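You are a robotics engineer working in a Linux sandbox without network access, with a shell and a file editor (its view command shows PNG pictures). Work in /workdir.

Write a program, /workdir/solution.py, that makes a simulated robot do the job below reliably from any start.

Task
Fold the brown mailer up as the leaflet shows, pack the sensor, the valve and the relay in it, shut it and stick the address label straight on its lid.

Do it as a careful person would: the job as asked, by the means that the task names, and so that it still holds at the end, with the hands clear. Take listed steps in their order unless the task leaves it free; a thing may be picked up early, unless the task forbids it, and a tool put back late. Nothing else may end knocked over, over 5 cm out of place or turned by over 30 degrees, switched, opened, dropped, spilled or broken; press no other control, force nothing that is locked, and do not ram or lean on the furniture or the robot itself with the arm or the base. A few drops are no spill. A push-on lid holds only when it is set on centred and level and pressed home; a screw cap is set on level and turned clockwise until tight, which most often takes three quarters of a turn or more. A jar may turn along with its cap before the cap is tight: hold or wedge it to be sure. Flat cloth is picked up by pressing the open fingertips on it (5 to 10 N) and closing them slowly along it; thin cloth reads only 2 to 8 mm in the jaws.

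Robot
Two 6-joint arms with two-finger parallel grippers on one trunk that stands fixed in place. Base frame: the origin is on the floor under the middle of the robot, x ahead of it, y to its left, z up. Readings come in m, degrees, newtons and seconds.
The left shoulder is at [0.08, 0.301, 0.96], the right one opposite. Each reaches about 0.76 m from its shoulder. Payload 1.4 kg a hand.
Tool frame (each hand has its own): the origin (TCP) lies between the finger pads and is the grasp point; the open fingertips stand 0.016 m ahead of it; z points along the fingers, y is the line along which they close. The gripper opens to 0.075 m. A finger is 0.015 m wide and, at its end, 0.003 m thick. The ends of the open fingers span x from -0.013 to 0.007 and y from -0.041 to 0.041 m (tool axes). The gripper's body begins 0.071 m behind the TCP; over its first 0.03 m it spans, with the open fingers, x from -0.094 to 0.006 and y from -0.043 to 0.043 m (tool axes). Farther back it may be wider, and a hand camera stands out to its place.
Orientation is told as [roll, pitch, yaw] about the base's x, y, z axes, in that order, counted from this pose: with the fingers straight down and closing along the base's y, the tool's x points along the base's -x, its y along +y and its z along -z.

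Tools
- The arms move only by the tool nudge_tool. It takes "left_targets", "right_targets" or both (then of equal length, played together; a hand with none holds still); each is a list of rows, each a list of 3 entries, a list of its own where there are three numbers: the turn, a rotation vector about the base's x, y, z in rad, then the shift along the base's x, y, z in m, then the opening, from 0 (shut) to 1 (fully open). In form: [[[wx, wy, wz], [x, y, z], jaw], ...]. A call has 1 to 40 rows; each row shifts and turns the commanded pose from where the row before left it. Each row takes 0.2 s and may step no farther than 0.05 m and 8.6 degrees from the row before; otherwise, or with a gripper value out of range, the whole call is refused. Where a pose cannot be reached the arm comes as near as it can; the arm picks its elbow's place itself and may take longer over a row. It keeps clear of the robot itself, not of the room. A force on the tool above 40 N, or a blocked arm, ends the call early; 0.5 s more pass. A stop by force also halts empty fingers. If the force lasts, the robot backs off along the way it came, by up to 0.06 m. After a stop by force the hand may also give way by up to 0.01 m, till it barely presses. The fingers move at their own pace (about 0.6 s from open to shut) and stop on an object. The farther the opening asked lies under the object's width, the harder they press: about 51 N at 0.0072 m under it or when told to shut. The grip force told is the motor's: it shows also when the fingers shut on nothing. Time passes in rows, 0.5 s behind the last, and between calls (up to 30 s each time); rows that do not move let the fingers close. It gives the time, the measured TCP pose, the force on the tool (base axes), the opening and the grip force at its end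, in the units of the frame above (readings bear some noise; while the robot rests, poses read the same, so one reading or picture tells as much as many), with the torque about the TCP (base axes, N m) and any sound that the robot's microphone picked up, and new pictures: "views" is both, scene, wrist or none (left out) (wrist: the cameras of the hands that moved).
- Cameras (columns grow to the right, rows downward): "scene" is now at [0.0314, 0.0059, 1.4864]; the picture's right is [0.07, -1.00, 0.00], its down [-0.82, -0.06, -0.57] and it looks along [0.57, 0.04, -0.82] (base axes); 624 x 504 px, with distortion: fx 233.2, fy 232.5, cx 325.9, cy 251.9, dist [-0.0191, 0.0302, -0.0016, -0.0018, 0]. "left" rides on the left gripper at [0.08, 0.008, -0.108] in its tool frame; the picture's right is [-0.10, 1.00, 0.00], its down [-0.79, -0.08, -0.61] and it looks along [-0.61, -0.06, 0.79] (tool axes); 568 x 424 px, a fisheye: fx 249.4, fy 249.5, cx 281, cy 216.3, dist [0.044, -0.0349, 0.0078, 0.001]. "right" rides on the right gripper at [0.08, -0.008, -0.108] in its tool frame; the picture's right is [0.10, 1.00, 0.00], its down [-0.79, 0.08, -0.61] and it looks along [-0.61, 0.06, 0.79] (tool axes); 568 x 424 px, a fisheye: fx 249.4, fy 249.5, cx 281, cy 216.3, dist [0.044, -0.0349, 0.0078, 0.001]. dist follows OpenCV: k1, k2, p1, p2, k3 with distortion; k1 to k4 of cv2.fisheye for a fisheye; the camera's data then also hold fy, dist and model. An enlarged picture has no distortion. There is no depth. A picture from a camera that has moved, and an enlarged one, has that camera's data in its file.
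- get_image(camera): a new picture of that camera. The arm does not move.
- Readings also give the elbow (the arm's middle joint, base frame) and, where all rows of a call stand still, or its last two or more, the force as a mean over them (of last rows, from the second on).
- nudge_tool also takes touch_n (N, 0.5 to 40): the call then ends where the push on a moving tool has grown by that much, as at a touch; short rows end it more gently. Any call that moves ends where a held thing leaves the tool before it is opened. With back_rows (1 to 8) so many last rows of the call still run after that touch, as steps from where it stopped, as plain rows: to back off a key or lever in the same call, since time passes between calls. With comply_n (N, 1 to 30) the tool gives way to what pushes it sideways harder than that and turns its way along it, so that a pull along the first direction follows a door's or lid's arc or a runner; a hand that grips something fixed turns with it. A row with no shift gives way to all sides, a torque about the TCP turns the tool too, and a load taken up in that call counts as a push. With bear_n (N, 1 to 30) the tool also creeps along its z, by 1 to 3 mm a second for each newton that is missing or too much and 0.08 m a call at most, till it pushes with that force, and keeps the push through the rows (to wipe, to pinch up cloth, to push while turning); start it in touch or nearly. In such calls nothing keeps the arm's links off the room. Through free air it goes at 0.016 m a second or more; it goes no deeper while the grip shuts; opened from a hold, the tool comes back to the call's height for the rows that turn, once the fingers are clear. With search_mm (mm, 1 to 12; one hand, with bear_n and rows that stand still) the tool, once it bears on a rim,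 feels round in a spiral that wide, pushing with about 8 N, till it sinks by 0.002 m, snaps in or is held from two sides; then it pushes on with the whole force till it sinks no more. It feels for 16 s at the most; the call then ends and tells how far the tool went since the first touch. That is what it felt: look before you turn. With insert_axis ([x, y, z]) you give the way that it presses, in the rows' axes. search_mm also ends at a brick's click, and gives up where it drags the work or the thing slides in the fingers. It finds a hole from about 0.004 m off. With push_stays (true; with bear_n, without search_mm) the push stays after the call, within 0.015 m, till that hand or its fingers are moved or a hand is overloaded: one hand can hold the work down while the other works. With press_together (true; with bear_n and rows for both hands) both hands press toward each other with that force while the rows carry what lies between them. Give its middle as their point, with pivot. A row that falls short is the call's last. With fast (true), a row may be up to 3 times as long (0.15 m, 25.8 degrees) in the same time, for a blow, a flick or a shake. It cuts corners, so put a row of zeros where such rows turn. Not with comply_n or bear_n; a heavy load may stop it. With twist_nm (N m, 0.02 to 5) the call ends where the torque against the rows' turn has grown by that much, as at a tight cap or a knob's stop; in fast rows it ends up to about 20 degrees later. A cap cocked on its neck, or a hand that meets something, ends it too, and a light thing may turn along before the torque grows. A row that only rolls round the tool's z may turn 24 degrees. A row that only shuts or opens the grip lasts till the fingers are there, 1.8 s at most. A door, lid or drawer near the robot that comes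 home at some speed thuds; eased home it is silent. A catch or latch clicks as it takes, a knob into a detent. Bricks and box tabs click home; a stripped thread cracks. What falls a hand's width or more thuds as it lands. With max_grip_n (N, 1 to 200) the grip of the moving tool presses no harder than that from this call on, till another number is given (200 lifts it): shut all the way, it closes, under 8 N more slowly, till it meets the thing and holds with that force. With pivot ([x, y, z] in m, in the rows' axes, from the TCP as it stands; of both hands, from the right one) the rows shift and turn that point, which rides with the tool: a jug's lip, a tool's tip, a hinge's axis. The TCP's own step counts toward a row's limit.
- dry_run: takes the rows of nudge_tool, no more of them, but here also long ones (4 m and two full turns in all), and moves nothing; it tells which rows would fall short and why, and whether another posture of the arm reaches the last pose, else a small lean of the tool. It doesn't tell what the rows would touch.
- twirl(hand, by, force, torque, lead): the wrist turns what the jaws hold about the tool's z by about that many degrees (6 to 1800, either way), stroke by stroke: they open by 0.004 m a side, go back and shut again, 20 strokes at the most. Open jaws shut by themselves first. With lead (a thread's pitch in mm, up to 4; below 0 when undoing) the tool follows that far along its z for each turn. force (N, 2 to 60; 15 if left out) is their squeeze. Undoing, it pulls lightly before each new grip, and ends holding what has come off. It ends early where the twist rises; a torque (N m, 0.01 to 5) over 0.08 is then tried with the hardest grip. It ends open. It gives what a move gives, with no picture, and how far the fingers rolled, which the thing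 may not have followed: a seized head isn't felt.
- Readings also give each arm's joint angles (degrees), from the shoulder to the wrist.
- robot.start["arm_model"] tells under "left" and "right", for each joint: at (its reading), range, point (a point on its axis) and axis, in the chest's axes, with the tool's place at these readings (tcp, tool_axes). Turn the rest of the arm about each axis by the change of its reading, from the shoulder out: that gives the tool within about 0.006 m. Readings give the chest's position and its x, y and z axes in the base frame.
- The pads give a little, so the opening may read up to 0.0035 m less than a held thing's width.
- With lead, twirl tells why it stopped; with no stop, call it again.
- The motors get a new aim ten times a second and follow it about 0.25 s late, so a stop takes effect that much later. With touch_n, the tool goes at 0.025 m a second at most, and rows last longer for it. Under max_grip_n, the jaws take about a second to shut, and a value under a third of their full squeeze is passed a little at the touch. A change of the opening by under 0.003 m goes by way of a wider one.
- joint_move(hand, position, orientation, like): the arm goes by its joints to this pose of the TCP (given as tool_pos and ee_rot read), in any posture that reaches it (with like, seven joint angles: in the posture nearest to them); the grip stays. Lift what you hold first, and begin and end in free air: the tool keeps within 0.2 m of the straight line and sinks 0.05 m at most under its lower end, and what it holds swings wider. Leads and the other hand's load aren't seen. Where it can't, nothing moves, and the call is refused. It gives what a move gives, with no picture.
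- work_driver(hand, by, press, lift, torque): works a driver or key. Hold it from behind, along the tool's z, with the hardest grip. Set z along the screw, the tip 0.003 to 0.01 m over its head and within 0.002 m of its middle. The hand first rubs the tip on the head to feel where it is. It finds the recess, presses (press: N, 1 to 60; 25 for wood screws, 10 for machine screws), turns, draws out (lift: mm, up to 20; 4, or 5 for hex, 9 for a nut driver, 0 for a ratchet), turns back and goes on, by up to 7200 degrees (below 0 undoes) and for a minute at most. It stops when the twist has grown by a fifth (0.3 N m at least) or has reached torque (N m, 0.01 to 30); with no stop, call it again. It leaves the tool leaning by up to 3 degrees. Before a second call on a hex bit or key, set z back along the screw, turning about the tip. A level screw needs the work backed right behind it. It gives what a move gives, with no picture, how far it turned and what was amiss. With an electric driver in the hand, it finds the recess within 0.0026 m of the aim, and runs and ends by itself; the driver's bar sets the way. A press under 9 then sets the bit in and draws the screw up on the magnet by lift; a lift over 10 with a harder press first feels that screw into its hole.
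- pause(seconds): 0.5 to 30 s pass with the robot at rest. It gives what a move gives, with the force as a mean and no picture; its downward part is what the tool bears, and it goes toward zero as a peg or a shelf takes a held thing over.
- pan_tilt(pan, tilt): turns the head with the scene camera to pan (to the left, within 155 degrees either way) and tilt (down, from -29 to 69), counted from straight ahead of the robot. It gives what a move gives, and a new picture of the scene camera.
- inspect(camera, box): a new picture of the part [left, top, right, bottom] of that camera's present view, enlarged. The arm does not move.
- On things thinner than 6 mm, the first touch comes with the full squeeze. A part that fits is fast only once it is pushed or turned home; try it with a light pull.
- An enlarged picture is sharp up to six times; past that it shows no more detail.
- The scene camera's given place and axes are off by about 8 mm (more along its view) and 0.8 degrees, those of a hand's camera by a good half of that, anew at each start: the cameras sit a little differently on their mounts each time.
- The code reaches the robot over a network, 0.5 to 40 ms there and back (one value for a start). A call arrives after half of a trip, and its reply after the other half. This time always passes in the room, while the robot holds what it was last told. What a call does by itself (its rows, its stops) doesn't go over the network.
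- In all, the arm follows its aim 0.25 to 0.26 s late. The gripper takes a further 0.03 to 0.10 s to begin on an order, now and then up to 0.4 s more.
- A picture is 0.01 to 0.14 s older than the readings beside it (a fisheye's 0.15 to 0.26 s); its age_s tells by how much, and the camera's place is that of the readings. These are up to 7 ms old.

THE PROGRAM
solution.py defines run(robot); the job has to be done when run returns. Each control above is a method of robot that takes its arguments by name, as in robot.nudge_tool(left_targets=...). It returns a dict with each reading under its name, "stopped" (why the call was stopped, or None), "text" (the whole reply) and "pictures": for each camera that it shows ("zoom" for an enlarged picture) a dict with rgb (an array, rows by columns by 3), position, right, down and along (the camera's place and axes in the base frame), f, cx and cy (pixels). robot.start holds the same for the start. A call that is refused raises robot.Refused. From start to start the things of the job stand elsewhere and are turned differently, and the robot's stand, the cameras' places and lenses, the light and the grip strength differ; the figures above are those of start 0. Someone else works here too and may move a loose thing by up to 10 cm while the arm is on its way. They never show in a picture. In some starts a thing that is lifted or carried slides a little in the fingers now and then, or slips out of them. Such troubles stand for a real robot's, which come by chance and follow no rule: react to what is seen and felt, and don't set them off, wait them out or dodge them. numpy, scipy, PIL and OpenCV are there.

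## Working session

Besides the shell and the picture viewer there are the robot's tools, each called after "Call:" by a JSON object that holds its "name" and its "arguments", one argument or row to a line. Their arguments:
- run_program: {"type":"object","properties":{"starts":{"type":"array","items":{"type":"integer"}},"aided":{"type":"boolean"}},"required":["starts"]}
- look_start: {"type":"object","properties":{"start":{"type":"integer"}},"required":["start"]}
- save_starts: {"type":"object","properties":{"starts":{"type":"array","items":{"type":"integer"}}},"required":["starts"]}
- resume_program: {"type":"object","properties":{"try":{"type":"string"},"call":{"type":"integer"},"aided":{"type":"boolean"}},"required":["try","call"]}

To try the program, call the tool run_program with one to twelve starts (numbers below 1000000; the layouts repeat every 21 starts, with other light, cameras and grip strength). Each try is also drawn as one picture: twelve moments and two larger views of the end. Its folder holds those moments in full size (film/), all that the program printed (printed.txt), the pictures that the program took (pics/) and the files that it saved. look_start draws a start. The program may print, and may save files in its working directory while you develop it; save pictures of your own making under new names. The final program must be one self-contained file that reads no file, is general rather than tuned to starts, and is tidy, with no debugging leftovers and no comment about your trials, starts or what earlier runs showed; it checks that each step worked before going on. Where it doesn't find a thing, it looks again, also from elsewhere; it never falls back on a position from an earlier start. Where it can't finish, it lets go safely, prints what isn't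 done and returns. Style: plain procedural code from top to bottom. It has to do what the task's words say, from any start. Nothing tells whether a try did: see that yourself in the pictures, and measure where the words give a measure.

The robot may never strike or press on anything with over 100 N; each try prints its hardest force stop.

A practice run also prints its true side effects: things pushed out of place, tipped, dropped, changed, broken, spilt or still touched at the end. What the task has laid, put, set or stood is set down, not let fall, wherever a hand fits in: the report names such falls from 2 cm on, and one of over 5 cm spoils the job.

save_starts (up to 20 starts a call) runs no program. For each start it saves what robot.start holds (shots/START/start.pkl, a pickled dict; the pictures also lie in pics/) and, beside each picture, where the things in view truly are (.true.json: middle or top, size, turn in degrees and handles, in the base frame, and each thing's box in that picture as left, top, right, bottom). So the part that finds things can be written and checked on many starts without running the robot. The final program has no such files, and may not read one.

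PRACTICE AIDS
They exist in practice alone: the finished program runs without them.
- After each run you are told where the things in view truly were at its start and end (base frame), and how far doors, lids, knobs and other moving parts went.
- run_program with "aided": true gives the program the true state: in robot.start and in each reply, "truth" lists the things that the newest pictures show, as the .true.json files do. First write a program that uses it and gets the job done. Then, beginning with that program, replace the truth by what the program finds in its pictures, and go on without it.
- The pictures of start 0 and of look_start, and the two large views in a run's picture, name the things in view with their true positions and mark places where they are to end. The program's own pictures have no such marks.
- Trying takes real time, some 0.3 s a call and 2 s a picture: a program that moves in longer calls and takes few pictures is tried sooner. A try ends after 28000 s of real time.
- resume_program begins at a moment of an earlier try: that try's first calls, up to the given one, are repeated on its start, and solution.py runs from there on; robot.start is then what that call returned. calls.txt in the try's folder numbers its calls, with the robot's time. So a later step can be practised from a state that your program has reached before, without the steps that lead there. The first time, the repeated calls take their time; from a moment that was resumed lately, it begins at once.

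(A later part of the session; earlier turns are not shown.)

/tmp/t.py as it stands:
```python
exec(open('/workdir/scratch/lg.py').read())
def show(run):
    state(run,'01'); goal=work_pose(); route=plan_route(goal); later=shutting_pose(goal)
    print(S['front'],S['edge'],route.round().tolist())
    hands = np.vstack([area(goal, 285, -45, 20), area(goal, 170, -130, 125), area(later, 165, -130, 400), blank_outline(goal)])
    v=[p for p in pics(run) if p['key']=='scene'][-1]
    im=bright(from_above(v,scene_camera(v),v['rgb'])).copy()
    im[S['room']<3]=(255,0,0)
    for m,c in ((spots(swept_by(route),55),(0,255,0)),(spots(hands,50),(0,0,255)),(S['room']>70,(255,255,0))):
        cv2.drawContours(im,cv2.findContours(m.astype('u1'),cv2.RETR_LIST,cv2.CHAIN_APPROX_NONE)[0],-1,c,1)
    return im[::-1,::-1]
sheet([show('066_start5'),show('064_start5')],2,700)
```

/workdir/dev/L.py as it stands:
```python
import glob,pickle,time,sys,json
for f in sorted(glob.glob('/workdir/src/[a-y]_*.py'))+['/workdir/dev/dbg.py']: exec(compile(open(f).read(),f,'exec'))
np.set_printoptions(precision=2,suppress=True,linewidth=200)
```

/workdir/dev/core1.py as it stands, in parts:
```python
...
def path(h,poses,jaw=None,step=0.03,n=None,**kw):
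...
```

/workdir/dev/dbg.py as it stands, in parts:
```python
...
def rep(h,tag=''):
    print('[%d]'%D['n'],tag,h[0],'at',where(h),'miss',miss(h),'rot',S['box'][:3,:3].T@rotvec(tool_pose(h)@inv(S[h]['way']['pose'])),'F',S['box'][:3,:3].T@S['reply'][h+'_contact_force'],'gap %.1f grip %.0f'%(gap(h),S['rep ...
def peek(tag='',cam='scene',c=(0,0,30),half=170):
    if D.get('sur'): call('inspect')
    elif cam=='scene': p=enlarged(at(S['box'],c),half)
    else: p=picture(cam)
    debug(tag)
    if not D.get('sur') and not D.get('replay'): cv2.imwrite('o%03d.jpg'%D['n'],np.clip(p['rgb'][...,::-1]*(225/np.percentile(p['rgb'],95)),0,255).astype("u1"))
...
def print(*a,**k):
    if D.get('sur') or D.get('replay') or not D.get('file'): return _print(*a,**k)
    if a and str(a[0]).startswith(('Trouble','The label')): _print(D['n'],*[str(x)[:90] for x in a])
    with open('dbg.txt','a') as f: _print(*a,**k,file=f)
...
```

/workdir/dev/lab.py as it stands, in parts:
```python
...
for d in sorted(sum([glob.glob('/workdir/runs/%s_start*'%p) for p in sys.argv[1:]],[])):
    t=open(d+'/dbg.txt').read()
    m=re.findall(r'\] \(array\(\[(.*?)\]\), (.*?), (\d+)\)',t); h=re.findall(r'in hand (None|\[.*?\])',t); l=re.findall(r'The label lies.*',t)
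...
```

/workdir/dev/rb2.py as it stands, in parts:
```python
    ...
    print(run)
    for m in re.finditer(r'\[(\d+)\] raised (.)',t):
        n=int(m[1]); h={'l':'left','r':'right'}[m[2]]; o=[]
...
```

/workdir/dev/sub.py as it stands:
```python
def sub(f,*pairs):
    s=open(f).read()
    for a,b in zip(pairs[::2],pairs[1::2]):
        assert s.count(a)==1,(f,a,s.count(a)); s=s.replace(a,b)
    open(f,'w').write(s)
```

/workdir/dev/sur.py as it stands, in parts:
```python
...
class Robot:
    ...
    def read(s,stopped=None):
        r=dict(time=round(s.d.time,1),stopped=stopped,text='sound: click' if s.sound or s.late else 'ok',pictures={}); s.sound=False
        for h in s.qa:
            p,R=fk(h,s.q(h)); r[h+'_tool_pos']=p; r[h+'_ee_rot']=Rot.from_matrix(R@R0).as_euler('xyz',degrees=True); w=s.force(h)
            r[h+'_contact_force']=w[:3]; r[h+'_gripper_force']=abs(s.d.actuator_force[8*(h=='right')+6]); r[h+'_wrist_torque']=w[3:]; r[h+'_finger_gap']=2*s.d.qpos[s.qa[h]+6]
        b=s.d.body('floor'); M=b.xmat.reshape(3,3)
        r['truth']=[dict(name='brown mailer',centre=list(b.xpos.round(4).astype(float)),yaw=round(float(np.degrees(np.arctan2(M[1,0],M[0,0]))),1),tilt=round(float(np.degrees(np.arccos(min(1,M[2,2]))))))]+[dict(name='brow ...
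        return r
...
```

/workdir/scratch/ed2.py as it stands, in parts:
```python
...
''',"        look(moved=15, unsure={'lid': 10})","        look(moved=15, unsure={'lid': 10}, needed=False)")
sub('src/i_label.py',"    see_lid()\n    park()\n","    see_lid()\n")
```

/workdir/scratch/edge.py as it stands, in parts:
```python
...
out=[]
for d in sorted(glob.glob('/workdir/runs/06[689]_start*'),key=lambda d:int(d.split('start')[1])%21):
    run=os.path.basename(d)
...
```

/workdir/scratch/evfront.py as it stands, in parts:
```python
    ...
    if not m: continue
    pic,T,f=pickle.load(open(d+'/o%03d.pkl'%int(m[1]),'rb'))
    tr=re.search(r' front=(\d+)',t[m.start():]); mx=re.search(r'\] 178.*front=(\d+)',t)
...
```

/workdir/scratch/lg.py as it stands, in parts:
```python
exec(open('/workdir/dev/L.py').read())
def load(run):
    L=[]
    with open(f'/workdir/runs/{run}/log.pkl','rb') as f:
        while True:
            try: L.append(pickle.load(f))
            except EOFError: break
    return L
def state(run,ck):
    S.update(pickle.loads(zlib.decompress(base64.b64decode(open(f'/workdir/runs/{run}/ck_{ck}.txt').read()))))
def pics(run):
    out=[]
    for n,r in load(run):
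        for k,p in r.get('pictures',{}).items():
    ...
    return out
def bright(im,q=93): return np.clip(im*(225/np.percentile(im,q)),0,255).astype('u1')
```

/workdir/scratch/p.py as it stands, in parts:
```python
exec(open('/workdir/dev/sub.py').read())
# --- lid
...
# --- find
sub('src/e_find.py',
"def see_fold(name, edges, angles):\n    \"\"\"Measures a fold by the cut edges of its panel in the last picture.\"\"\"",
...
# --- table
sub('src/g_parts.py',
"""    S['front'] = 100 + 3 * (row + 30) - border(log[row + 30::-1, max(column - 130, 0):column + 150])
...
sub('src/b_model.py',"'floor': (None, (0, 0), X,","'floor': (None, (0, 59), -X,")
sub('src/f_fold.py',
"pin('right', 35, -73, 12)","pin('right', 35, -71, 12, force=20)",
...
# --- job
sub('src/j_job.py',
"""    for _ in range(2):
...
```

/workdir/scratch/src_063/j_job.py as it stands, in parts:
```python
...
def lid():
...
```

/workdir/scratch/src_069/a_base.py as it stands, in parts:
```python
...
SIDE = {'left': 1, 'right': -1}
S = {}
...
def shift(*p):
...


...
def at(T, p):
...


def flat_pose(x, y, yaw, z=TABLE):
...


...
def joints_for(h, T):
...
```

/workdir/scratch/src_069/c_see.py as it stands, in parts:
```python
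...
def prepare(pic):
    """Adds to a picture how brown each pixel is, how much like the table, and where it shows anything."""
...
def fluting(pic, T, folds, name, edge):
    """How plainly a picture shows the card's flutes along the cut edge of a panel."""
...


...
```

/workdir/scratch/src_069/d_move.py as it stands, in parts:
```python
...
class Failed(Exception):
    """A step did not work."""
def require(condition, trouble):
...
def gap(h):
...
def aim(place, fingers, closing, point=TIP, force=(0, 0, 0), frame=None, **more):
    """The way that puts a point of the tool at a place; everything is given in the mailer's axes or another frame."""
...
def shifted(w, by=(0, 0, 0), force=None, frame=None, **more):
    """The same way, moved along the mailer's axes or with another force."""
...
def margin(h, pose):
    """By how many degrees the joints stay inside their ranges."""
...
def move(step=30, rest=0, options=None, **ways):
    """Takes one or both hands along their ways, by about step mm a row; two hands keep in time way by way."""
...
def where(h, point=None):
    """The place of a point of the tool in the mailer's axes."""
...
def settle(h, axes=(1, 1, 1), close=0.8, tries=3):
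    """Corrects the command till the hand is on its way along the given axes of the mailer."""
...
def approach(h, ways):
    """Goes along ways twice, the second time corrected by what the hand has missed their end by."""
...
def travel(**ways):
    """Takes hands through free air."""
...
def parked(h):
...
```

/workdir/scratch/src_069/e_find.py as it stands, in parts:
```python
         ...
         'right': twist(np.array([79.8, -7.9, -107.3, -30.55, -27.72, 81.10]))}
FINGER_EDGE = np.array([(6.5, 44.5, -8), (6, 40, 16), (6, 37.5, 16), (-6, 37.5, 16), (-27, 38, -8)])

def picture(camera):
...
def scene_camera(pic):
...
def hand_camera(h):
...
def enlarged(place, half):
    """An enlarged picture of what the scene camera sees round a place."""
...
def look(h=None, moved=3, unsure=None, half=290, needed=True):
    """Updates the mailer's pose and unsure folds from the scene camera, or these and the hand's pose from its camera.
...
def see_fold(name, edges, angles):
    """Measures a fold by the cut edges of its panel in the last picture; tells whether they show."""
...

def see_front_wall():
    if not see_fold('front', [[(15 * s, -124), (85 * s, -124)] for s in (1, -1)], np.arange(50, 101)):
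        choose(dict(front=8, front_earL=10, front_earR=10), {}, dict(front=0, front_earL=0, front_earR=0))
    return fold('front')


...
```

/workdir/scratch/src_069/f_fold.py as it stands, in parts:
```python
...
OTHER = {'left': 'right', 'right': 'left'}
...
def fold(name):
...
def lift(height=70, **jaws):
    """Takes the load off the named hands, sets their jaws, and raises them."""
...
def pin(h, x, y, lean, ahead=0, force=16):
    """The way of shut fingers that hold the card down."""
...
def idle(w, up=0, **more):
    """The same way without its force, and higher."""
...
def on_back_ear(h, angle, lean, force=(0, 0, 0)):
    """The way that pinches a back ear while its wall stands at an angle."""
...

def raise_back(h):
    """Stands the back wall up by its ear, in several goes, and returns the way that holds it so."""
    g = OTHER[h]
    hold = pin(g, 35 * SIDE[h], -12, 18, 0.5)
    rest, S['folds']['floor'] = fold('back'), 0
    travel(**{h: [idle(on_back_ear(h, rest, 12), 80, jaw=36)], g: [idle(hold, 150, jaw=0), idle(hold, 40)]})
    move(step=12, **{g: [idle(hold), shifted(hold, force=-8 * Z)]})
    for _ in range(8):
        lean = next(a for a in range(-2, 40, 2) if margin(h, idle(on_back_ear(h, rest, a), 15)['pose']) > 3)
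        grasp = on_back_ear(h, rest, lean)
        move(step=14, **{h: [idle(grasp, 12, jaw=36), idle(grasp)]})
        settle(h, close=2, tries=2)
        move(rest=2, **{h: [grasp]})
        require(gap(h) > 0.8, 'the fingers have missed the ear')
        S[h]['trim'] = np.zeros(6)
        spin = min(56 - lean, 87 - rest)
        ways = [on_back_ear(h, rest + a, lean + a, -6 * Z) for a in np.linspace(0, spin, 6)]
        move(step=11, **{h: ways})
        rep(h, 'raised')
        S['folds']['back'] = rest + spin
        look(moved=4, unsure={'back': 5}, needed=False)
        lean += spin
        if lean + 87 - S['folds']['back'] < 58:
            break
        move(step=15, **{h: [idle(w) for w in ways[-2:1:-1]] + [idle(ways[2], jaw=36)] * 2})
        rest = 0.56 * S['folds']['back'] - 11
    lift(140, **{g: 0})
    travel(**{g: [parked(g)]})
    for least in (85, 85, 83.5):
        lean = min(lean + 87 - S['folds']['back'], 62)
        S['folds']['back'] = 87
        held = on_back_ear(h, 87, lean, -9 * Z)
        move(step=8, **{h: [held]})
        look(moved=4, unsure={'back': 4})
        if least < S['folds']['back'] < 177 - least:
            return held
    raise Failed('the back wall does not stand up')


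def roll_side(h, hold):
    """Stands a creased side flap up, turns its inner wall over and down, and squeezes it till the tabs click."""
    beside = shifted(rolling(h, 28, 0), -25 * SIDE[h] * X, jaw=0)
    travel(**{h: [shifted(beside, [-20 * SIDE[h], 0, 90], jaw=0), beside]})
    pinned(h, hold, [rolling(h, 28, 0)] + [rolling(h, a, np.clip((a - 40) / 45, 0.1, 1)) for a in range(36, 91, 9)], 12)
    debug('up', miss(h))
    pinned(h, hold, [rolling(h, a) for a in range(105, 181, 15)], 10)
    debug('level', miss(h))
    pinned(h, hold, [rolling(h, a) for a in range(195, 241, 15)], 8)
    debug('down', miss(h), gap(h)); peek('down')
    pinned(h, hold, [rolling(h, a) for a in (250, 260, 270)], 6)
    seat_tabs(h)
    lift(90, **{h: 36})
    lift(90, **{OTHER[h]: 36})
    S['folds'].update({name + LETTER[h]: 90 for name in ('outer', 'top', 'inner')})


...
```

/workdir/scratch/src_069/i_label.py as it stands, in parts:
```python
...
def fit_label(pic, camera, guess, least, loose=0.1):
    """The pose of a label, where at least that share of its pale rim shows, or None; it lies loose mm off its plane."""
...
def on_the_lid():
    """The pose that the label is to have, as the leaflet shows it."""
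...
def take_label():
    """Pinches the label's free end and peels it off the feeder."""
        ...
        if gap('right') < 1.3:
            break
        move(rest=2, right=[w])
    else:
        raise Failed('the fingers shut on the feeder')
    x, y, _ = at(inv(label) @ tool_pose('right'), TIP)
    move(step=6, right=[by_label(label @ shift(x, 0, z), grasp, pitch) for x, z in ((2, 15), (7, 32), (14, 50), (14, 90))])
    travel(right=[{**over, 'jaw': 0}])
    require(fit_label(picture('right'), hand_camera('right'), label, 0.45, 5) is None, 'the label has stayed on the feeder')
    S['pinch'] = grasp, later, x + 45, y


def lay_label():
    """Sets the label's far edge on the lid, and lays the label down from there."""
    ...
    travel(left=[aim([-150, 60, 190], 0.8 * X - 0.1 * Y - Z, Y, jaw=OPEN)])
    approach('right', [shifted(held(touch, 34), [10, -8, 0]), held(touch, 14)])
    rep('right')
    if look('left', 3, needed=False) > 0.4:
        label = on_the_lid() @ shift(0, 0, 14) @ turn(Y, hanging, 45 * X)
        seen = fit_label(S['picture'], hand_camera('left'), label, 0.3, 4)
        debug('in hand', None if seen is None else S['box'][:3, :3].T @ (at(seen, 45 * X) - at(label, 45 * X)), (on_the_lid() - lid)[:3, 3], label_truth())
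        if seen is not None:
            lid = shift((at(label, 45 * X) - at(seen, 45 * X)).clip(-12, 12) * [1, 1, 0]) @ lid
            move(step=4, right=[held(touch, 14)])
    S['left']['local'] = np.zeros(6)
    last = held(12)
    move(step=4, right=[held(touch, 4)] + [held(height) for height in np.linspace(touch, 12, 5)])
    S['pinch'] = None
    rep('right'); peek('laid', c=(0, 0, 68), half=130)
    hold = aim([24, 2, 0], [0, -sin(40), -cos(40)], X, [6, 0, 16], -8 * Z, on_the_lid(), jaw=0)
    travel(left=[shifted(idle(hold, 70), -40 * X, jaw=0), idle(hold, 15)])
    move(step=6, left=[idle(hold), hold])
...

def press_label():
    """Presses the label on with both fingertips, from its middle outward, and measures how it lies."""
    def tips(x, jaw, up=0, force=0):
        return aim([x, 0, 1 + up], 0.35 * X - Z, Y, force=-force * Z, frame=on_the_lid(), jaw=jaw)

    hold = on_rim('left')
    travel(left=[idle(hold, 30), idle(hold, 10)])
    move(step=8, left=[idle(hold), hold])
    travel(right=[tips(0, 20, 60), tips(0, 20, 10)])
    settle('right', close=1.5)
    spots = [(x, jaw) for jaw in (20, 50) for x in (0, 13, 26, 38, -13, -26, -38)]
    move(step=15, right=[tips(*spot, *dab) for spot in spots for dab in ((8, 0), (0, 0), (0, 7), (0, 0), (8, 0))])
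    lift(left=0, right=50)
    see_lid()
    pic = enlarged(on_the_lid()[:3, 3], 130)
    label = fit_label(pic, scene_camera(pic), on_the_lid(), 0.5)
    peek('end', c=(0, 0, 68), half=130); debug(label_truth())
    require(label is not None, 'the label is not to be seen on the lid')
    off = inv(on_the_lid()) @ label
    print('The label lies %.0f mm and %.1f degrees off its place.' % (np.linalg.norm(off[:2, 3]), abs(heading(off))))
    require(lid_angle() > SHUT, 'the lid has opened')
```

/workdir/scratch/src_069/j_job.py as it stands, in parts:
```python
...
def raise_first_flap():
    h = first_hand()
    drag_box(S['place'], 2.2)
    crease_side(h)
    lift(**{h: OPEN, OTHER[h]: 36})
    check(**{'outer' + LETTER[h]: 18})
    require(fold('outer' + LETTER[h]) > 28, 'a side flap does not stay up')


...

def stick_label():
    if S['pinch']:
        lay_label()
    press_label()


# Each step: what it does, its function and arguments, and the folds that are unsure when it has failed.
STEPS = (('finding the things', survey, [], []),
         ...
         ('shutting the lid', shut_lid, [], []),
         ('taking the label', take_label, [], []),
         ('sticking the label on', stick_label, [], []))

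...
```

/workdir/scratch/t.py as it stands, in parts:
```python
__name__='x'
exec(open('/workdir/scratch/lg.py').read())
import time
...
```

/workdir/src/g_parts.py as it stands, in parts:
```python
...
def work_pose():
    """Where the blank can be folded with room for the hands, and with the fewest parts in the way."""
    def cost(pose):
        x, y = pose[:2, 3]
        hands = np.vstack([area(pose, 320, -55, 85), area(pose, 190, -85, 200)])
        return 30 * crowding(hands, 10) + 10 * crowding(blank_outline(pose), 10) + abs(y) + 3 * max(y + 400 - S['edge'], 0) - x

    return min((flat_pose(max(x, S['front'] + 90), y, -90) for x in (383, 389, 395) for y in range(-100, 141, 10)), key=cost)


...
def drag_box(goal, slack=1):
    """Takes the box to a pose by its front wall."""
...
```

```bash
cd /workdir; cat scratch/t.py; cat > scratch/fw.py <<'E'
exec(open('/workdir/scratch/lg.py').read())
import glob,os,re
debug=lambda *a,**k:None
for d in sorted(glob.glob('/workdir/runs/06[689]_start*')):
    run=os.path.basename(d); t=open(d+'/dbg.txt').read()
    if 'CHECKPOINT 08' not in t: continue
    t=t[t.index('CHECKPOINT 08'):]
    if '] up [' not in t: continue
    t=t[:t.index('] up [')]
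    m=list(re.finditer(r"\[(\d+)\] look .*?front=(\d+)",t))
    if not m: continue
    m=m[-1]; h={'l':'left','r':'right'}[re.search('raised (.)',t)[1]]; g=OTHER[h]
    pic,T,folds=pickle.load(open(d+'/o%03d.pkl'%int(m[1]),'rb')); state(run,'08')
    pic=prepare(pic); S['picture']=pic; S['box']=scene_camera(pic)@T; S['folds']=dict(folds)
    A=np.arange(50,101); plain=np.array([fluting(pic,T,{**folds,'front':a},'front',[(-15*SIDE[g],-124),(-85*SIDE[g],-124)]) for a in A])
    ok=see_fold('front',[[(-15*SIDE[g],-124),(-85*SIDE[g],-124)]],A)
    print(run,m[2],ok,round(fold('front')),round(plain.max(),2),end=' | ')
E
python3 scratch/fw.py
```

```text
__name__='x'
exec(open('/workdir/scratch/lg.py').read())
import time
def test(run,ck,n,f):
    L=load(run); state(run,ck)
    p=dict(L[n-1][1]['pictures']['zoom']); p['rgb']=cv2.imdecode(p['rgb'],1); p=prepare(p)
    globals()['enlarged']=lambda *a:p
    globals()['debug']=lambda *a,**k:_print('   ',*a)
    S['picture']=p
    t=time.time(); f(); print(run,{k:round(v) for k,v in S['folds'].items() if k in('floor','back','lid','tuck','front','wingL','wingR')},S['box'][:2,3],heading(S['box']),round(time.time()-t,1))
test('068_start31','04',105,see_front_wall)
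lids=lambda:choose(dict(lid=10, tuck=10), *[dict(lid=lid + 90 - fold('back'), tuck=tuck) for lid, tuck in ((18, 55), (52, 55), (90, 85))])
test('068_start5','19',402,lids)
test('068_start39','19',398,lids)
test('068_start0','19',364,lids)
def wings(): S['folds']['wingR']=95; look(moved=10,unsure=dict(lid=4,wingL=12,wingR=12))
test('068_start33','17',350,wings)
test('068_start39','17',338,wings)
test('068_start0','17',int(open('runs/068_start0/ck_18.n').read()),wings)
test('068_start23','17',int(open('runs/068_start23/ck_18.n').read()),wings)
test('068_start35','17',int(open('runs/068_start35/ck_18.n').read()),wings)
066_start0 92 True 92 0.47 | 066_start1 88 True 88 0.38 | 066_start11 86 True 86 0.28 | 066_start13 84 True 82 0.47 | 066_start15 91 True 90 0.32 | 066_start17 83 True 82 0.26 | 066_start19 91 True 90 0.33 | 066_start2 87 True 86 0.19 | 066_start4 79 True 78 0.53 | 066_start7 86 True 86 0.51 | 066_start9 87 True 86 0.29 | 068_start0 88 True 88 0.48 | 068_start23 89 True 88 0.19 | 068_start24 88 True 88 0.19 | 068_start29 90 True 90 0.24 | 068_start32 90 True 90 0.24 | 068_start33 88 True 88 0.44 | 068_start35 86 True 86 0.24 | 068_start37 89 True 88 0.26 | 068_start39 87 True 86 0.5 | 068_start5 92 True 92 0.33 | 069_start23 85 True 84 0.2 | 069_start27 88 True 88 0.31 | 069_start29 88 True 88 0.23 | 069_start32 88 True 88 0.25 | 069_start33 89 True 88 0.5 | 069_start35 77 True 76 0.26 | 069_start39 86 True 86 0.46 | 069_start42 88 True 88 0.5 | 069_start46 71 True 70 0.51 | 069_start5 88 True 88 0.3 | 069_start55 88 True 88 0.54 | 
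```

```bash
cd /workdir; python3 - <<'E'
exec(open('/workdir/dev/sub.py').read())
s=open('src/f_fold.py').read()
a=s.index('def raise_back(h):'); b=s.index('def roll_side(h, hold):')
s=s[:a]+'''def raise_back(h):
    """Stands the back wall up by its ear, in several goes, and returns the way that holds it so."""
    g = OTHER[h]

    def hold(up=0, force=0):
        return shifted(pin(g, 35 * SIDE[h], -10, 18, 0.5), up * Z, -force * Z, jaw=0)

    def steepest(angle):
        return next((a for a in range(-2, 30, 2) if margin(h, idle(on_back_ear(h, angle, a), 15)['pose']) > 3
                     and joints_for(h, on_back_ear(h, angle, a)['pose'])[2] - S[h]['offsets'][2] > 40), 30)

    S['folds']['floor'] = 0
    travel(**{h: [idle(on_back_ear(h, fold('back'), 12), 80, jaw=36)], g: [hold(150), hold(40)]})
    approach(g, [hold(40), hold(15)])
    move(step=12, **{g: [hold(), hold(force=8)]})
    for _ in range(8):
        move(step=12, **{h: [idle(on_back_ear(h, fold('back'), steepest(fold('back'))), 12, jaw=36)]})
        look(moved=4, unsure={'back': 5}, needed=False)
        if where(g)[1] < -18:
            move(step=6, **{g: [idle(S[g]['way']), hold(3), hold(force=8)]})
        rest, lean = fold('back'), steepest(fold('back'))
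        grasp = on_back_ear(h, rest, lean)
        move(step=12, **{h: [idle(grasp)]})
        settle(h, close=2.5, tries=2)
        move(rest=2, **{h: [grasp]})
        require(gap(h) > 0.8, 'the fingers have missed the ear')
        S[h]['trim'] = np.zeros(6)
        spin = min(56 - lean, 87 - rest)
        ways = [on_back_ear(h, rest + a, lean + a, -6 * Z) for a in np.linspace(0, spin, 6)]
        move(step=8, **{h: ways})
        rep(h, 'raised')
        S['folds']['back'] = rest + spin
        look(moved=4, unsure={'back': 5}, needed=False)
        lean += spin
        if lean + 87 - fold('back') < 59:
            break
        move(step=15, **{h: [idle(w) for w in ways[-2:1:-1]] + [idle(ways[2], jaw=36)] * 2})
        S['folds']['back'] = 0.56 * fold('back') - 13
    lift(140, **{g: 0})
    travel(**{g: [parked(g)]})
    for least in (85, 85, 85, 83.5):
        lean = min(lean + 87 - fold('back'), 62)
        S['folds']['back'] = 87
        held = on_back_ear(h, 87, lean, -9 * Z)
        move(step=8, **{h: [held]})
        look(moved=4, unsure={'back': 4})
        if see_fold('front', [front_edge(g)], FRONT_ANGLES) and fold('front') < least - 2:
            push_front_wall(g)
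        elif least < fold('back') < 177 - least:
            return held
    raise Failed('the front and back walls do not stand up')


def push_front_wall(h):
    """Pushes the front wall upright where it leans out."""
    def before(y, force=0):
        return aim([-50 * SIDE[h], y, 48], [0.45 * SIDE[h], 0, -1], SIDE[h] * Y, force=force * Y, jaw=0)

    travel(**{h: [idle(before(-100), 90, jaw=0), before(-100)]})
    approach(h, [before(-100), before(-88)])
    move(step=6, **{h: [before(-63, 1.5), before(-100)]})
    lift(110, **{h: 0})
    travel(**{h: [parked(h)]})
    S['folds']['front'] = 90


'''+s[b:]
open('src/f_fold.py','w').write(s)
sub('src/e_find.py',
"""def see_front_wall():
    if not see_fold('front', [[(15 * s, -124), (85 * s, -124)] for s in (1, -1)], np.arange(50, 101)):
""","""def front_edge(h):
    return [(-15 * SIDE[h], -124), (-85 * SIDE[h], -124)]


def see_front_wall():
    if not see_fold('front', [front_edge(h) for h in SIDE], FRONT_ANGLES):
""",
"""FINGER_EDGE =""","""FRONT_ANGLES = np.arange(50, 101)
FINGER_EDGE =""")
sub('src/g_parts.py',"S['front'] + 90), y, -90)","S['front'] + 100), y, -90)")
sub('src/j_job.py',
"""    drag_box(S['place'], 2.2)
""","""    S['place'] = flat_pose(min(S['place'][0, 3], max(397, S['front'] + 68)), S['place'][1, 3], -90)
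    drag_box(S['place'], 2.2)
""",
"""def stick_label():
    if S['pinch']:
        lay_label()
    press_label()
""","""def stick_label():
    if not S['pinch'] and label_on_lid() is None:
        take_label()
    if S['pinch']:
        lay_label()
    press_label()
""",
"""         ('taking the label', take_label, [], []),
         ('sticking the label on', stick_label, [], []))""","""         ('the label', stick_label, [], []))""")
sub('src/i_label.py',
"""    require(fit_label(picture('right'), hand_camera('right'), label, 0.45, 5) is None, 'the label has stayed on the feeder')
""","""    seen = fit_label(picture('right'), hand_camera('right'), label, 0.6, 5)
    require(seen is None or np.linalg.norm((seen - label)[:2, 3]) > 15, 'the label has stayed on the feeder')
""",
"""            lid = shift((at(label, 45 * X) - at(seen, 45 * X)).clip(-12, 12) * [1, 1, 0]) @ lid
""","""            lid = lid @ shift(np.clip((at(label, 45 * X) - at(seen, 45 * X)) @ lid[:3, 0], -12, 12) * X)
""",
"""def press_label():""","""def label_on_lid():
    pic = enlarged(on_the_lid()[:3, 3], 130)
    return fit_label(pic, scene_camera(pic), on_the_lid(), 0.5)


def press_label():""",
"""    pic = enlarged(on_the_lid()[:3, 3], 130)
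    label = fit_label(pic, scene_camera(pic), on_the_lid(), 0.5)
    peek(""","""    label = label_on_lid()
    peek(""")
E
cat src/h_lid.py
```

```text
# ---------------------------------------------------------------- shutting the lid

CORNER = 40  # how far from the tuck flap's crease the fingertips lie
TUCK = 114  # how far the tuck flap is creased
SHUT = 85  # from this angle on the lid counts as shut
SQUEEZE = 118  # how far it is bent while the lid comes down; it clears the front wall from 103 degrees on


def lid_angle():
    return fold('back') + fold('lid') - 90


def panel(name, lid, **more):
    """The pose of a panel with the lid at an angle from upright; in the end the back wall gives way."""
    back = np.interp(lid, [20, 50], [S['folds']['back'], 88])
    return S['box'] @ panel_poses({**S['folds'], 'back': back, 'lid': lid + 90 - back, **more})[name]


def backed(w, by, **more):
    """The same way, drawn back along the fingers."""
    return shifted(w, -by * Z, np.zeros(3), frame=w['pose'], **more)


def steer(h, hold, ways, step=8):
    """Like pinned, but after each way the command is corrected by what the hand has missed it by."""
    for w in ways:
        pinned(h, hold, [w], step)
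        debug('steer', miss(h), S['box'][:3, :3].T @ S[h]['trim'][:3])
        S[h]['trim'][:3] = np.clip(S[h]['trim'][:3] - 0.6 * S['box'][:3, :3] @ miss(h), -30, 30)


def on_wing(h, angle, down=0):
    """The way that pinches a wing of the upright lid."""
    s, name = SIDE[h], 'wing' + LETTER[h]
    w = aim([-116 * s, 194, CARD / 2], [s * sin(62), -cos(62), 0], -s * Z, frame=panel(name, lid_angle(), **{name: angle}), jaw=0)
    return {**w, 'force': -down * Z}


def turn_wings():
    """Pinches both wings and turns them in, one after the other."""
    first = {h: on_wing(h, max(18, fold('wing' + LETTER[h]))) for h in SIDE}
    travel(**{h: [shifted(w, [-90 * SIDE[h], -5, 45], jaw=56), shifted(w, [-42 * SIDE[h], 3, 20])] for h, w in first.items()})
    move(step=12, **{h: [shifted(w)] for h, w in first.items()})
    for h in SIDE:
        settle(h, close=2, tries=2)
    move(rest=2, **{h: [w] for h, w in first.items()})
    rep('left', 'pinch'); rep('right', 'pinch')
    require(min(map(gap, SIDE)) > 0.8, 'the fingers have missed a wing')
    there = (60, 80, 100, 115, 115, 100, 80, 55)
    angles = [(a, a) for a in (25, 40)] + [(a, 40) for a in there] + [(55, a) for a in there]
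    move(step=14, **{h: [on_wing(h, pair[i], 1) for pair in angles] for i, h in enumerate(SIDE)})
    move(step=15, **{h: [on_wing(h, 55)] + [backed(on_wing(h, 55), 0, jaw=30)] * 2 + [backed(on_wing(h, 55), 50)] for h in SIDE})
    S['folds'].update(wingL=55, wingR=55)
    park()


def round_wing(h, angle, effort=1):
    """The way of one finger on a wing's outer face, while the other one comes behind the lid."""
    s = SIDE[h]
    along, normal = -s * X * cos(angle) + Z * sin(angle), s * X * sin(angle) + Z * cos(angle)
    place = [-82.7 * s, 186, CARD / 2] + 40 * along - 2 * normal
    jaw = place[2] + np.interp(angle, [90, 135], [12, 2])
    force = np.interp(angle, [50, 100, 140, 170], [0, 5, 5, 0]) * s * X + np.interp(angle, [50, 70, 100], [0, 1, 0]) * Z
    return aim(place, [s * sin(70), -cos(70), 0], -s * Z, [-6, -s * jaw / 2, 16], effort * force, panel('lid', lid_angle()), jaw=jaw)


def flatten_wing(h):
    """Squeezes a wing flat onto the lid, so that it then stays square to it."""
    s, g = SIDE[h], OTHER[h]
    hold = aim([30 * s, -61, 42], [-0.45 * s, 0, -1], -s * Y, force=-14 * Z, jaw=0)
    rest = S['folds']['wing' + LETTER[h]]
    first = round_wing(h, rest - 12, 0)
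    travel(**{h: [shifted(first, [-55 * s, -8, 12], jaw=first['jaw']), shifted(first, -10 * s * X)], g: [idle(hold, 90, jaw=30), idle(hold, 40)]})
    move(step=10, **{h: [first], g: [idle(hold)] + [idle(hold, jaw=0)] * 3 + [hold]})
    steer(h, hold, [round_wing(h, a) for a in np.linspace(rest + 10, 135, 5)], 9)
    pinned(h, hold, [round_wing(h, 150), shifted(round_wing(h, 178), -8 * s * X, jaw=0)] + [shifted(round_wing(h, 178), -8 * s * X, jaw=0)] * 3, 9)
    rep(h, 'flat')
    S[h]['trim'] = np.zeros(6)
    pinned(h, hold, [shifted(round_wing(h, a, 0), -8 * s * X, jaw=round_wing(h, a)['jaw']) for a in (165, 145, 125, 105)] + [
        shifted(round_wing(h, 90, 0), [-15 * s, -5, 0], jaw=70), shifted(round_wing(h, 90, 0), [-70 * s, -5, 20])], 14)
    lift(145, **{g: 30})
    S['folds']['wing' + LETTER[h]] = 95
    park()


def on_rim(h):
    """The way of shut fingers that hold the box down by the top of a side wall."""
    s = SIDE[h]
    return aim([-90 * s, -25, 69], [s * sin(42), np.interp(S['box'][0, 3], [345, 390], [0, 0.25]), -cos(42)], -X, [3, 2.5 * s, 16], -17 * Z, jaw=0)


def hold_rim():
    hold = on_rim('right')
    travel(right=[shifted(backed(hold, 70), -30 * Y, jaw=0), idle(hold, 10)])
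    settle('right', close=1)
    move(step=8, right=[idle(hold), hold])
    return hold


def turn_tuck(hold):
    """Pinches the tuck flap and turns it forward, while the lid leans back to give the wrist room."""
    upright = lid_angle()

    def pinch(lid, tuck, push=0):
        return aim([-38, 274, CARD / 2], [sin(40), -cos(40), 0], -Z, frame=panel('tuck', lid, tuck=tuck), jaw=0) | {
            'force': -push * panel('lid', lid)[:3, 2]}

    first = pinch(upright - 4, max(24, fold('tuck')))
    travel(left=[shifted(first, [-80, -10, 45], jaw=60), shifted(first, [-30, -6, 42])])
    move(step=10, left=[first | {'jaw': None}])
    settle('left', close=2, tries=2)
    move(rest=2, left=[first])
    rep('left', 'pinch')
    require(gap('left') > 0.8, 'the fingers have missed the tuck flap')
    back = next(a for a in range(-24, -46, -2) if margin('left', pinch(a, TUCK + 2)['pose']) > 1 or a < -42)
    pinned('left', hold, [pinch(upright + t * (back - upright), t * (TUCK + 2), 1.5 + 1.5 * t) for t in np.linspace(0.3, 1, 7)], 10)
    rep('left', 'turned %d' % back); peek('turned', c=(0, 40, 110), half=200)
    rest = 0.56 * TUCK - 7
    pinned('left', hold, [pinch(back + t * (25 - back), TUCK + t * (rest - 22 - TUCK), 3 - 4.5 * t) for t in np.linspace(0.2, 1, 5)], 14)
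    free = backed(pinch(8, rest), 0, jaw=30)
    pinned('left', hold, [pinch(8, rest), free, free, backed(free, 55), shifted(backed(free, 55), -60 * X)], 15)
    S['folds'].update(lid=92 - S['folds']['back'], tuck=rest)


def tip_lid(hold):
    """Pushes the lid forward from behind, so that it stays within the arm's reach."""
    def behind(lid, force=0):
        return aim([-58, 222, -7], [sin(70), -cos(70), 0], -Z, force=force * Z, frame=panel('lid', lid), jaw=0)

    start = lid_angle() - 7
    travel(left=[shifted(behind(start), [-55, -8, 12], jaw=0)])
    pinned('left', hold, [behind(start)] + [behind(a, 2) for a in np.linspace(start + 12, 52, 5)], 12)
    rep('left', 'tipped')
    pinned('left', hold, [behind(a) for a in (45, 30, 15)] + [shifted(behind(15), [-70, 0, 30])], 15)
    S['folds']['lid'] = 112 - S['folds']['back']
    lift(right=0)


def astride(place, lean, point, force, jaw):
    """The way of the left hand, which comes from the side and has its fingers one behind the other."""
    return aim(place, 1.8 * X + Y * sin(lean) - Z * cos(lean), Y * cos(lean) + Z * sin(lean), point, force, jaw=jaw)


def on_corner(lid, tuck, push=0, slack=4, down=0):
    """The way with one fingertip behind the lid and one on the tuck flap, which pushes toward the lid's hinge and round it."""
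    L, T = (inv(S['box']) @ panel(name, lid, tuck=tuck) for name in ('lid', 'tuck'))
    rear, front = at(L, [25, 239 - CORNER, -0.5]), at(T, [25, 239 + CORNER, -0.5])
    jaw, inward = min(np.linalg.norm(rear - front) + slack, OPEN), unit(at(L, [25, 124, 0]) - front)
    return astride(front, lid + tuck / 2 - 90, [6, -jaw / 2, 16], push * inward - down * np.cross(X, inward), jaw) | {'inward': inward}


def on_lid(lid, lean, force, jaw=OPEN):
    """The way of the rear fingertip on the lid, which pushes square to it."""
    T = inv(S['box']) @ panel('lid', lid)
    return astride(at(T, [25, 239 - CORNER, -0.5]), lean, [6, jaw / 2, 16], force * T[:3, 2], jaw)


def felt_lid():
    """The lid's angle, by where the left hand's rear fingertip lies on it."""
    _, y, z = where('left', [6, gap('left') / 2, 16]) - at(inv(S['box']) @ panel('lid', 60), [0, 124, 0])
    return np.degrees(np.arctan2(-y, z))


def tuck_in(hold):
    """Takes the corner of lid and tuck flap between the fingers, and swings it down till the flap is in the box."""
    lid, rest = lid_angle(), fold('tuck')
    first = on_corner(lid + 2, rest + 6)
    travel(left=[shifted(first, [-80, 0, 45], jaw=first['jaw']), shifted(first, [-10, 4, 30])])
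    move(step=10, left=[shifted(first, [0, 0, 4])])
    settle('left', close=2)
    trim = S['left']['trim'].copy()
    for angle, tuck in ((36, 74), (40, 88), (42, 100), (43, 109), (44, SQUEEZE)):
        push = 5.5 * (min(tuck, TUCK) - rest) / (TUCK - rest)
        w = on_corner(max(angle, lid + 4), tuck, push, np.interp(tuck, [74, SQUEEZE], [8, 4]), 0.15 * push)
        pinned('left', hold, [w], 6)
        off = miss('left')
        S['left']['trim'][:3] -= S['box'][:3, :3] @ (0.4 * off + 0.4 * w['inward'] * (off @ w['inward']))
        debug('steer', off, S['box'][:3, :3].T @ S['left']['trim'][:3], 'in %.1f' % (off @ w['inward']), 'felt %.0f' % felt_lid())
    down = 1.8
    for _ in range(7):
        angle = min(felt_lid() + 9, 73)
        pinned('left', hold, [on_corner(angle, SQUEEZE, 4.5, down=down)], 6)
        debug('steer', miss('left'), 'down %.1f for %.0f' % (down, angle), 'felt %.0f' % felt_lid())
        if felt_lid() > 67:
            break
        down = np.clip(down + 0.13 * (angle - felt_lid()), 0.5, 8)
    require(felt_lid() > 63, 'the lid does not come down')
    rep('left'); peek('swing', c=(0, 20, 90), half=170)
    S['left']['trim'] = trim
    push = max(3, down + 0.5)
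    pinned('left', hold, [on_lid(73, 25, push, 56), on_lid(75, 8, push, 62), on_lid(79, -8, push + 1, 66)], 6)
    rep('left'); peek('let go', c=(0, 20, 90), half=170)
    require(miss('left')[2] < 25, 'the fingers are caught on the lid')


def raise_lid(hold):
    """Pushes a lid that hangs too low back up, by the edge of the tuck flap."""
    def on_edge(lid, push=0, off=0):
        edge = at(inv(S['box']) @ panel('tuck', lid), [-25, 299, CARD / 2])
        return aim(edge - off * Y, [0.6, 0.25, -1], Y, [0, 4, 0], push * (Y + 0.2 * Z), jaw=0)

    start = lid_angle()
    travel(left=[shifted(on_edge(start, 0, 14), [-30, 0, 60], jaw=0), on_edge(start, 0, 14)])
    pinned('left', hold, [on_edge(start, 1)] + [on_edge(a, 2) for a in np.linspace(start - 8, -20, 7)], 10)
    rep('left', 'raised'); peek('raised', c=(0, 20, 110), half=200)
    pinned('left', hold, [on_edge(0), on_edge(20, 0, 10), shifted(on_edge(30, 0, 20), -60 * X)], 15)
    lift(right=0)
    S['folds']['lid'] = 100 - fold('back')


def press_lid(hold):
    pinned('left', hold, [on_lid(90, -10, 6, 66), on_lid(90, -10, 11, 66)], 6)
    rep('left', 'pressed'); peek('pressed', c=(0, 20, 60), half=150)
    lift(120, left=66, right=0)
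    S['folds'].update(lid=181 - fold('back'), tuck=85)


def view_lid():
    """Measures from the side how far the lid is shut, and where the box stands for the left hand."""
    def folds(lid):
        return {**S['folds'], 'lid': lid + 90 - fold('back'), 'tuck': 85 if lid > 66 else 52}

    travel(left=[aim([-125, 0, 170], X - Z, Y, jaw=OPEN)])
    pic = without_fingers('left')
    T, worth = inv(hand_camera('left')) @ S['box'], (pic['brown'] - 0.4) * pic['valid']
    S['folds'] = folds(max(range(10, 92, 3), key=lambda lid: (mailer_mask(pic, T, panel_poses(folds(lid))) * worth).sum()))
    debug('lid', lid_angle())
    look('left', 6, dict(back=3, lid=5, tuck=6))
    debug('lid', lid_angle(), fold('back'), fold('tuck'))
    S['left']['local'] = np.zeros(6)


def see_lid():
    travel(right=[parked('right') | {'jaw': None}])
    view_lid()
    travel(left=[parked('left')])
    look(moved=8, needed=False)
```

```bash
cd /workdir; grep -H "  ! .*force\|  ! .*blocked\|  ! .*reach" runs/069_start*/dbg.txt | cut -c1-230 | sed 's/runs.//;s/.dbg.txt//'; echo; awk '/CHECKPOINT 04/{p=1} /CHECKPOINT 05/{p=0} p' runs/069_start35/dbg.txt | cut -c1-170 | grep -v "^  File\|^    " | head -40;  awk '/CHECKPOINT 02/{p=1} /CHECKPOINT 05/{p=0} p' runs/069_start23/dbg.txt | cut -c1-170 | grep -v "^  File\|^    " | head -60
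```

```text
069_start23:  ! 152 ['stopped in row 3 (right hand): the force on the tool passed its limit at 40 N (the readings are from after the stop); the commanded pose is now the measured one']
069_start23:  ! 528 ['stopped in row 31 (right hand): the force on the tool passed its limit at 40 N (the readings are from after the stop); the commanded pose is now the measured one']
069_start35:  ! 90 ['stopped in row 8 (right hand): the force on the tool passed its limit at 40 N (the readings are from after the stop); the commanded pose is now the measured one']
069_start35:  ! 91 ['stopped in row 3 (right hand): the force on the tool passed its limit at 40 N (the readings are from after the stop); the commanded pose is now the measured one']

CHECKPOINT 04 call 155 t 307.3
   done: the front wall
[158] look right [-0.5  0.8  0.3] [-0.2 -0.1 -2.3 -0.1  0.   0. ] 0.79 | Lbackear=91 lid=2 front=92 box[-1.  2.  1.] y-0 t0
[163] in [-3.2  1.4  0.8] | Lbackear=91 lid=2 box[-1.  1.  2.] y-0 t0
[168] catch False [-25.    1.6   1. ] | Rbackear=72 Lbackear=91 lid=2 front=92 box[-1.  1.  2.] y-0 t0
[170] in [-20.6   0.8   1.2] | Rbackear=41 Lbackear=91 lid=2 front=92 box[-1.  1.  2.] y-0 t0
[175] catch False [-35.    1.8 -11.3] | Rbackear=80 Lbackear=91 lid=2 front=92 box[-1.  1.  2.] y-0 t0
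[177] in [-14.1   1.2   0.8] | Rbackear=40 Lbackear=91 lid=2 box[-1.  1.  2.] y-0 t0
[182] catch False [-34.4   3.9  -7.2] | Rbackear=80 Lbackear=91 lid=2 front=92 box[0. 1. 2.] y-0 t0
[184] in [-16.7   1.4   1. ] | Rbackear=42 Lbackear=91 lid=2 box[0. 1. 2.] y-0 t0
[189] catch False [-35.3   4.1  -3.9] | Rbackear=83 Lbackear=91 lid=2 front=92 box[0. 1. 2.] y-0 t0
[190] Traceback (most recent call last):
<run_path>.Failed: the edge of a flap slips off the finger
 | Rbackear=44 Lbackear=91 lid=2 box[0. 1. 2.] y-0 t0
Trouble: the edge of a flap slips off the finger
  margin 191 right -3 4 [14. 57. 32. 90. 85. 12.]
[194] look  [-1.  -3.5  0. ] {'back_earR': 42} 0.86 | Rfrontear=-42 Lfrontear=-42 Rbackear=44 box[-2. -2.  2.] y-0 t0
[197] look right [-0.7  1.3  0.3] [-0.3 -0.2 -1.  -0.2 -0.   0.1] 0.9 | Rbackear=44 Lbackear=91 front=92 box[-1.  2.  2.] y-0 t0
[206] look  [ 0.5 -1.1 -0.3] {'back_earR': 95} 0.84 | Rfrontear=-42 Lfrontear=-42 Rbackear=95 box[-0.  0.  2.] y-1 t0
CHECKPOINT 02 call 98 t 155.9
   done: placing the blank
[101] look left [ 2.1  0.6 -0.5] [-0.2  0.5 -0.3 -0.2 -0.3 -0.1] 0.95 |  box[-1. -6.  2.] y0 t0
[104] in [ 2.3 -1.   1.3] |  box[-3. -7.  2.] y1 t0
[109] catch True [-1.  -0.9 -2.6] | Lbackear=38 box[-3. -7.  2.] y1 t0
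[115] look  [-2.2 -0.4  0.6] {'back_earL': 95} 0.96 | Lbackear=95 box[-4. -6.  1.] y1 t0
CHECKPOINT 03 call 115 t 191.5
   done: the left back ear
[118] pinch 2.2 [1.6 0.5 0.7] | Lbackear=89 box[-2. -5.  2.] y0 t0
[119] tilted [-0.9 -2.3 -2.5] | Lbackear=90 front=38 back=-2 Louter=1 Router=4 box[ -2. -19.  38.] y0 t38
[123] look  [-1.   1.   0.4] {'front': 10} 0.92 | Lbackear=89 front=11 box[-2. -5.  1.] y0 t0
[126] look left [-1.  -0.8 -0.2] [ 0.2 -0.2  1.   0.  -0.4 -0.1] 0.96 | front=11 box[-1. -6.  1.] y-0 t0
[133] 178 [6.8 0.9 8.9] | front=162 Rfrontear=-78 Lfrontear=-78 Lbackear=89 box[-3.  1.  1.] y-4 t0
[137] look  [-1.7  7.3 -3.5] {'front': 85, 'front_earL': -38, 'front_earR': -40} 0.95 | Lfrontear=-39 front=87 Lbackear=89 Rfrontear=-39 box[-3.  1.  2.] y-4 t0
[137] edge front 0.2 85.5 | Lfrontear=-39 front=87 Lbackear=89 Rfrontear=-39 box[-1. -6.  2.] y-0 t0
[137] edge front 0.2 85.5 | Lfrontear=-39 front=87 Lbackear=89 Rfrontear=-39 box[-1. -6.  2.] y-0 t0
CHECKPOINT 04 call 137 t 251.6
   done: the front wall
[140] look right [-0.6  0.4 -0.1] [-0.1 -0.1 -0.3  0.2  0.1  0.3] 0.94 | Lbackear=89 box[-1. -6.  2.] y-0 t0
[145] in [-5.  -2.8  1.1] | Lbackear=89 box[ 0. -6.  2.] y-0 t0
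[150] catch True [  5.7  -2.6 -16.8] | Rbackear=20 Lbackear=89 box[ 0. -6.  2.] y-0 t0
  ! 152 ['stopped in row 3 (right hand): the force on the tool passed its limit at 40 N (the readings are from after the stop); the commanded pose is now the measured one
[157] look  [-0.1  0.2  0.4] {'back_earR': 8} 0.93 | Lfrontear=-39 front=87 Lbackear=89 Rfrontear=-39 box[-1. -6.  1.] y1 t0
[157] Traceback (most recent call last):
<run_path>.Failed: a back ear does not stay up
 | Lfrontear=-39 front=87 Lbackear=89 Rfrontear=-39 box[-1. -7.  1.] y0 t0
Trouble: a back ear does not stay up
[161] look  [ 0.1  0.  -0. ] {'back_earR': 7} 0.94 | Lfrontear=-39 front=87 Lbackear=89 Rfrontear=-39 box[-1. -7.  1.] y0 t0
[164] look right [-0.6  0.5 -0.1] [-0.1 -0.2 -0.   0.3  0.1  0.3] 0.92 | Rbackear=5 Lbackear=89 box[-1. -7.  1.] y0 t0
[169] in [-6.   0.1  1.5] | Rbackear=5 Lbackear=89 box[-0. -6.  2.] y0 t0
[174] catch False [-38.2   0.2  -3.6] | Rbackear=83 Lbackear=89 box[-0. -6.  2.] y0 t0
[176] in [-17.9  -4.6   1.6] | Rbackear=41 Lbackear=89 box[-0. -6.  2.] y0 t0
[181] catch False [-38.1  -5.2  -7.2] | Rbackear=82 Lbackear=89 box[-0. -6.  2.] y0 t0
[183] in [-19.4  -5.2   1.7] | Rbackear=43 Lbackear=89 box[-0. -6.  2.] y0 t0
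[188] catch False [-38.2  -5.3  -8.5] | Rbackear=82 Lbackear=89 box[-0. -6.  2.] y0 t0
[190] in [-30.9  -5.9   1.8] | Rbackear=52 Lbackear=89 box[-0. -6.  2.] y0 t0
[195] catch False [-37.8  -6.   -7.8] | Rbackear=82 Lbackear=89 box[ 1. -6.  2.] y0 t0
[196] Traceback (most recent call last):
<run_path>.Failed: the edge of a flap slips off the finger
 | Rbackear=45 Lbackear=89 box[ 1. -6.  2.] y0 t0
Trouble: the edge of a flap slips off the finger
[200] look  [ 0.5 -0.   0.1] {'back_earR': 45} 0.95 | Lfrontear=-39 front=87 Lbackear=89 Rfrontear=-39 box[-0. -6.  2.] y0 t0
[203] look right [-1.4  0.7 -0.1] [-0.2 -0.3  0.5  0.1 -0.1  0.4] 0.94 | Rbackear=45 Lbackear=89 box[-1. -6.  2.] y0 t0
[212] look  [ 1.4 -0.5  0. ] {'back_earR': 87} 0.93 | Lfrontear=-39 front=87 Lbackear=89 Rfrontear=-39 box[ 1. -7.  2.] y0 t0
```

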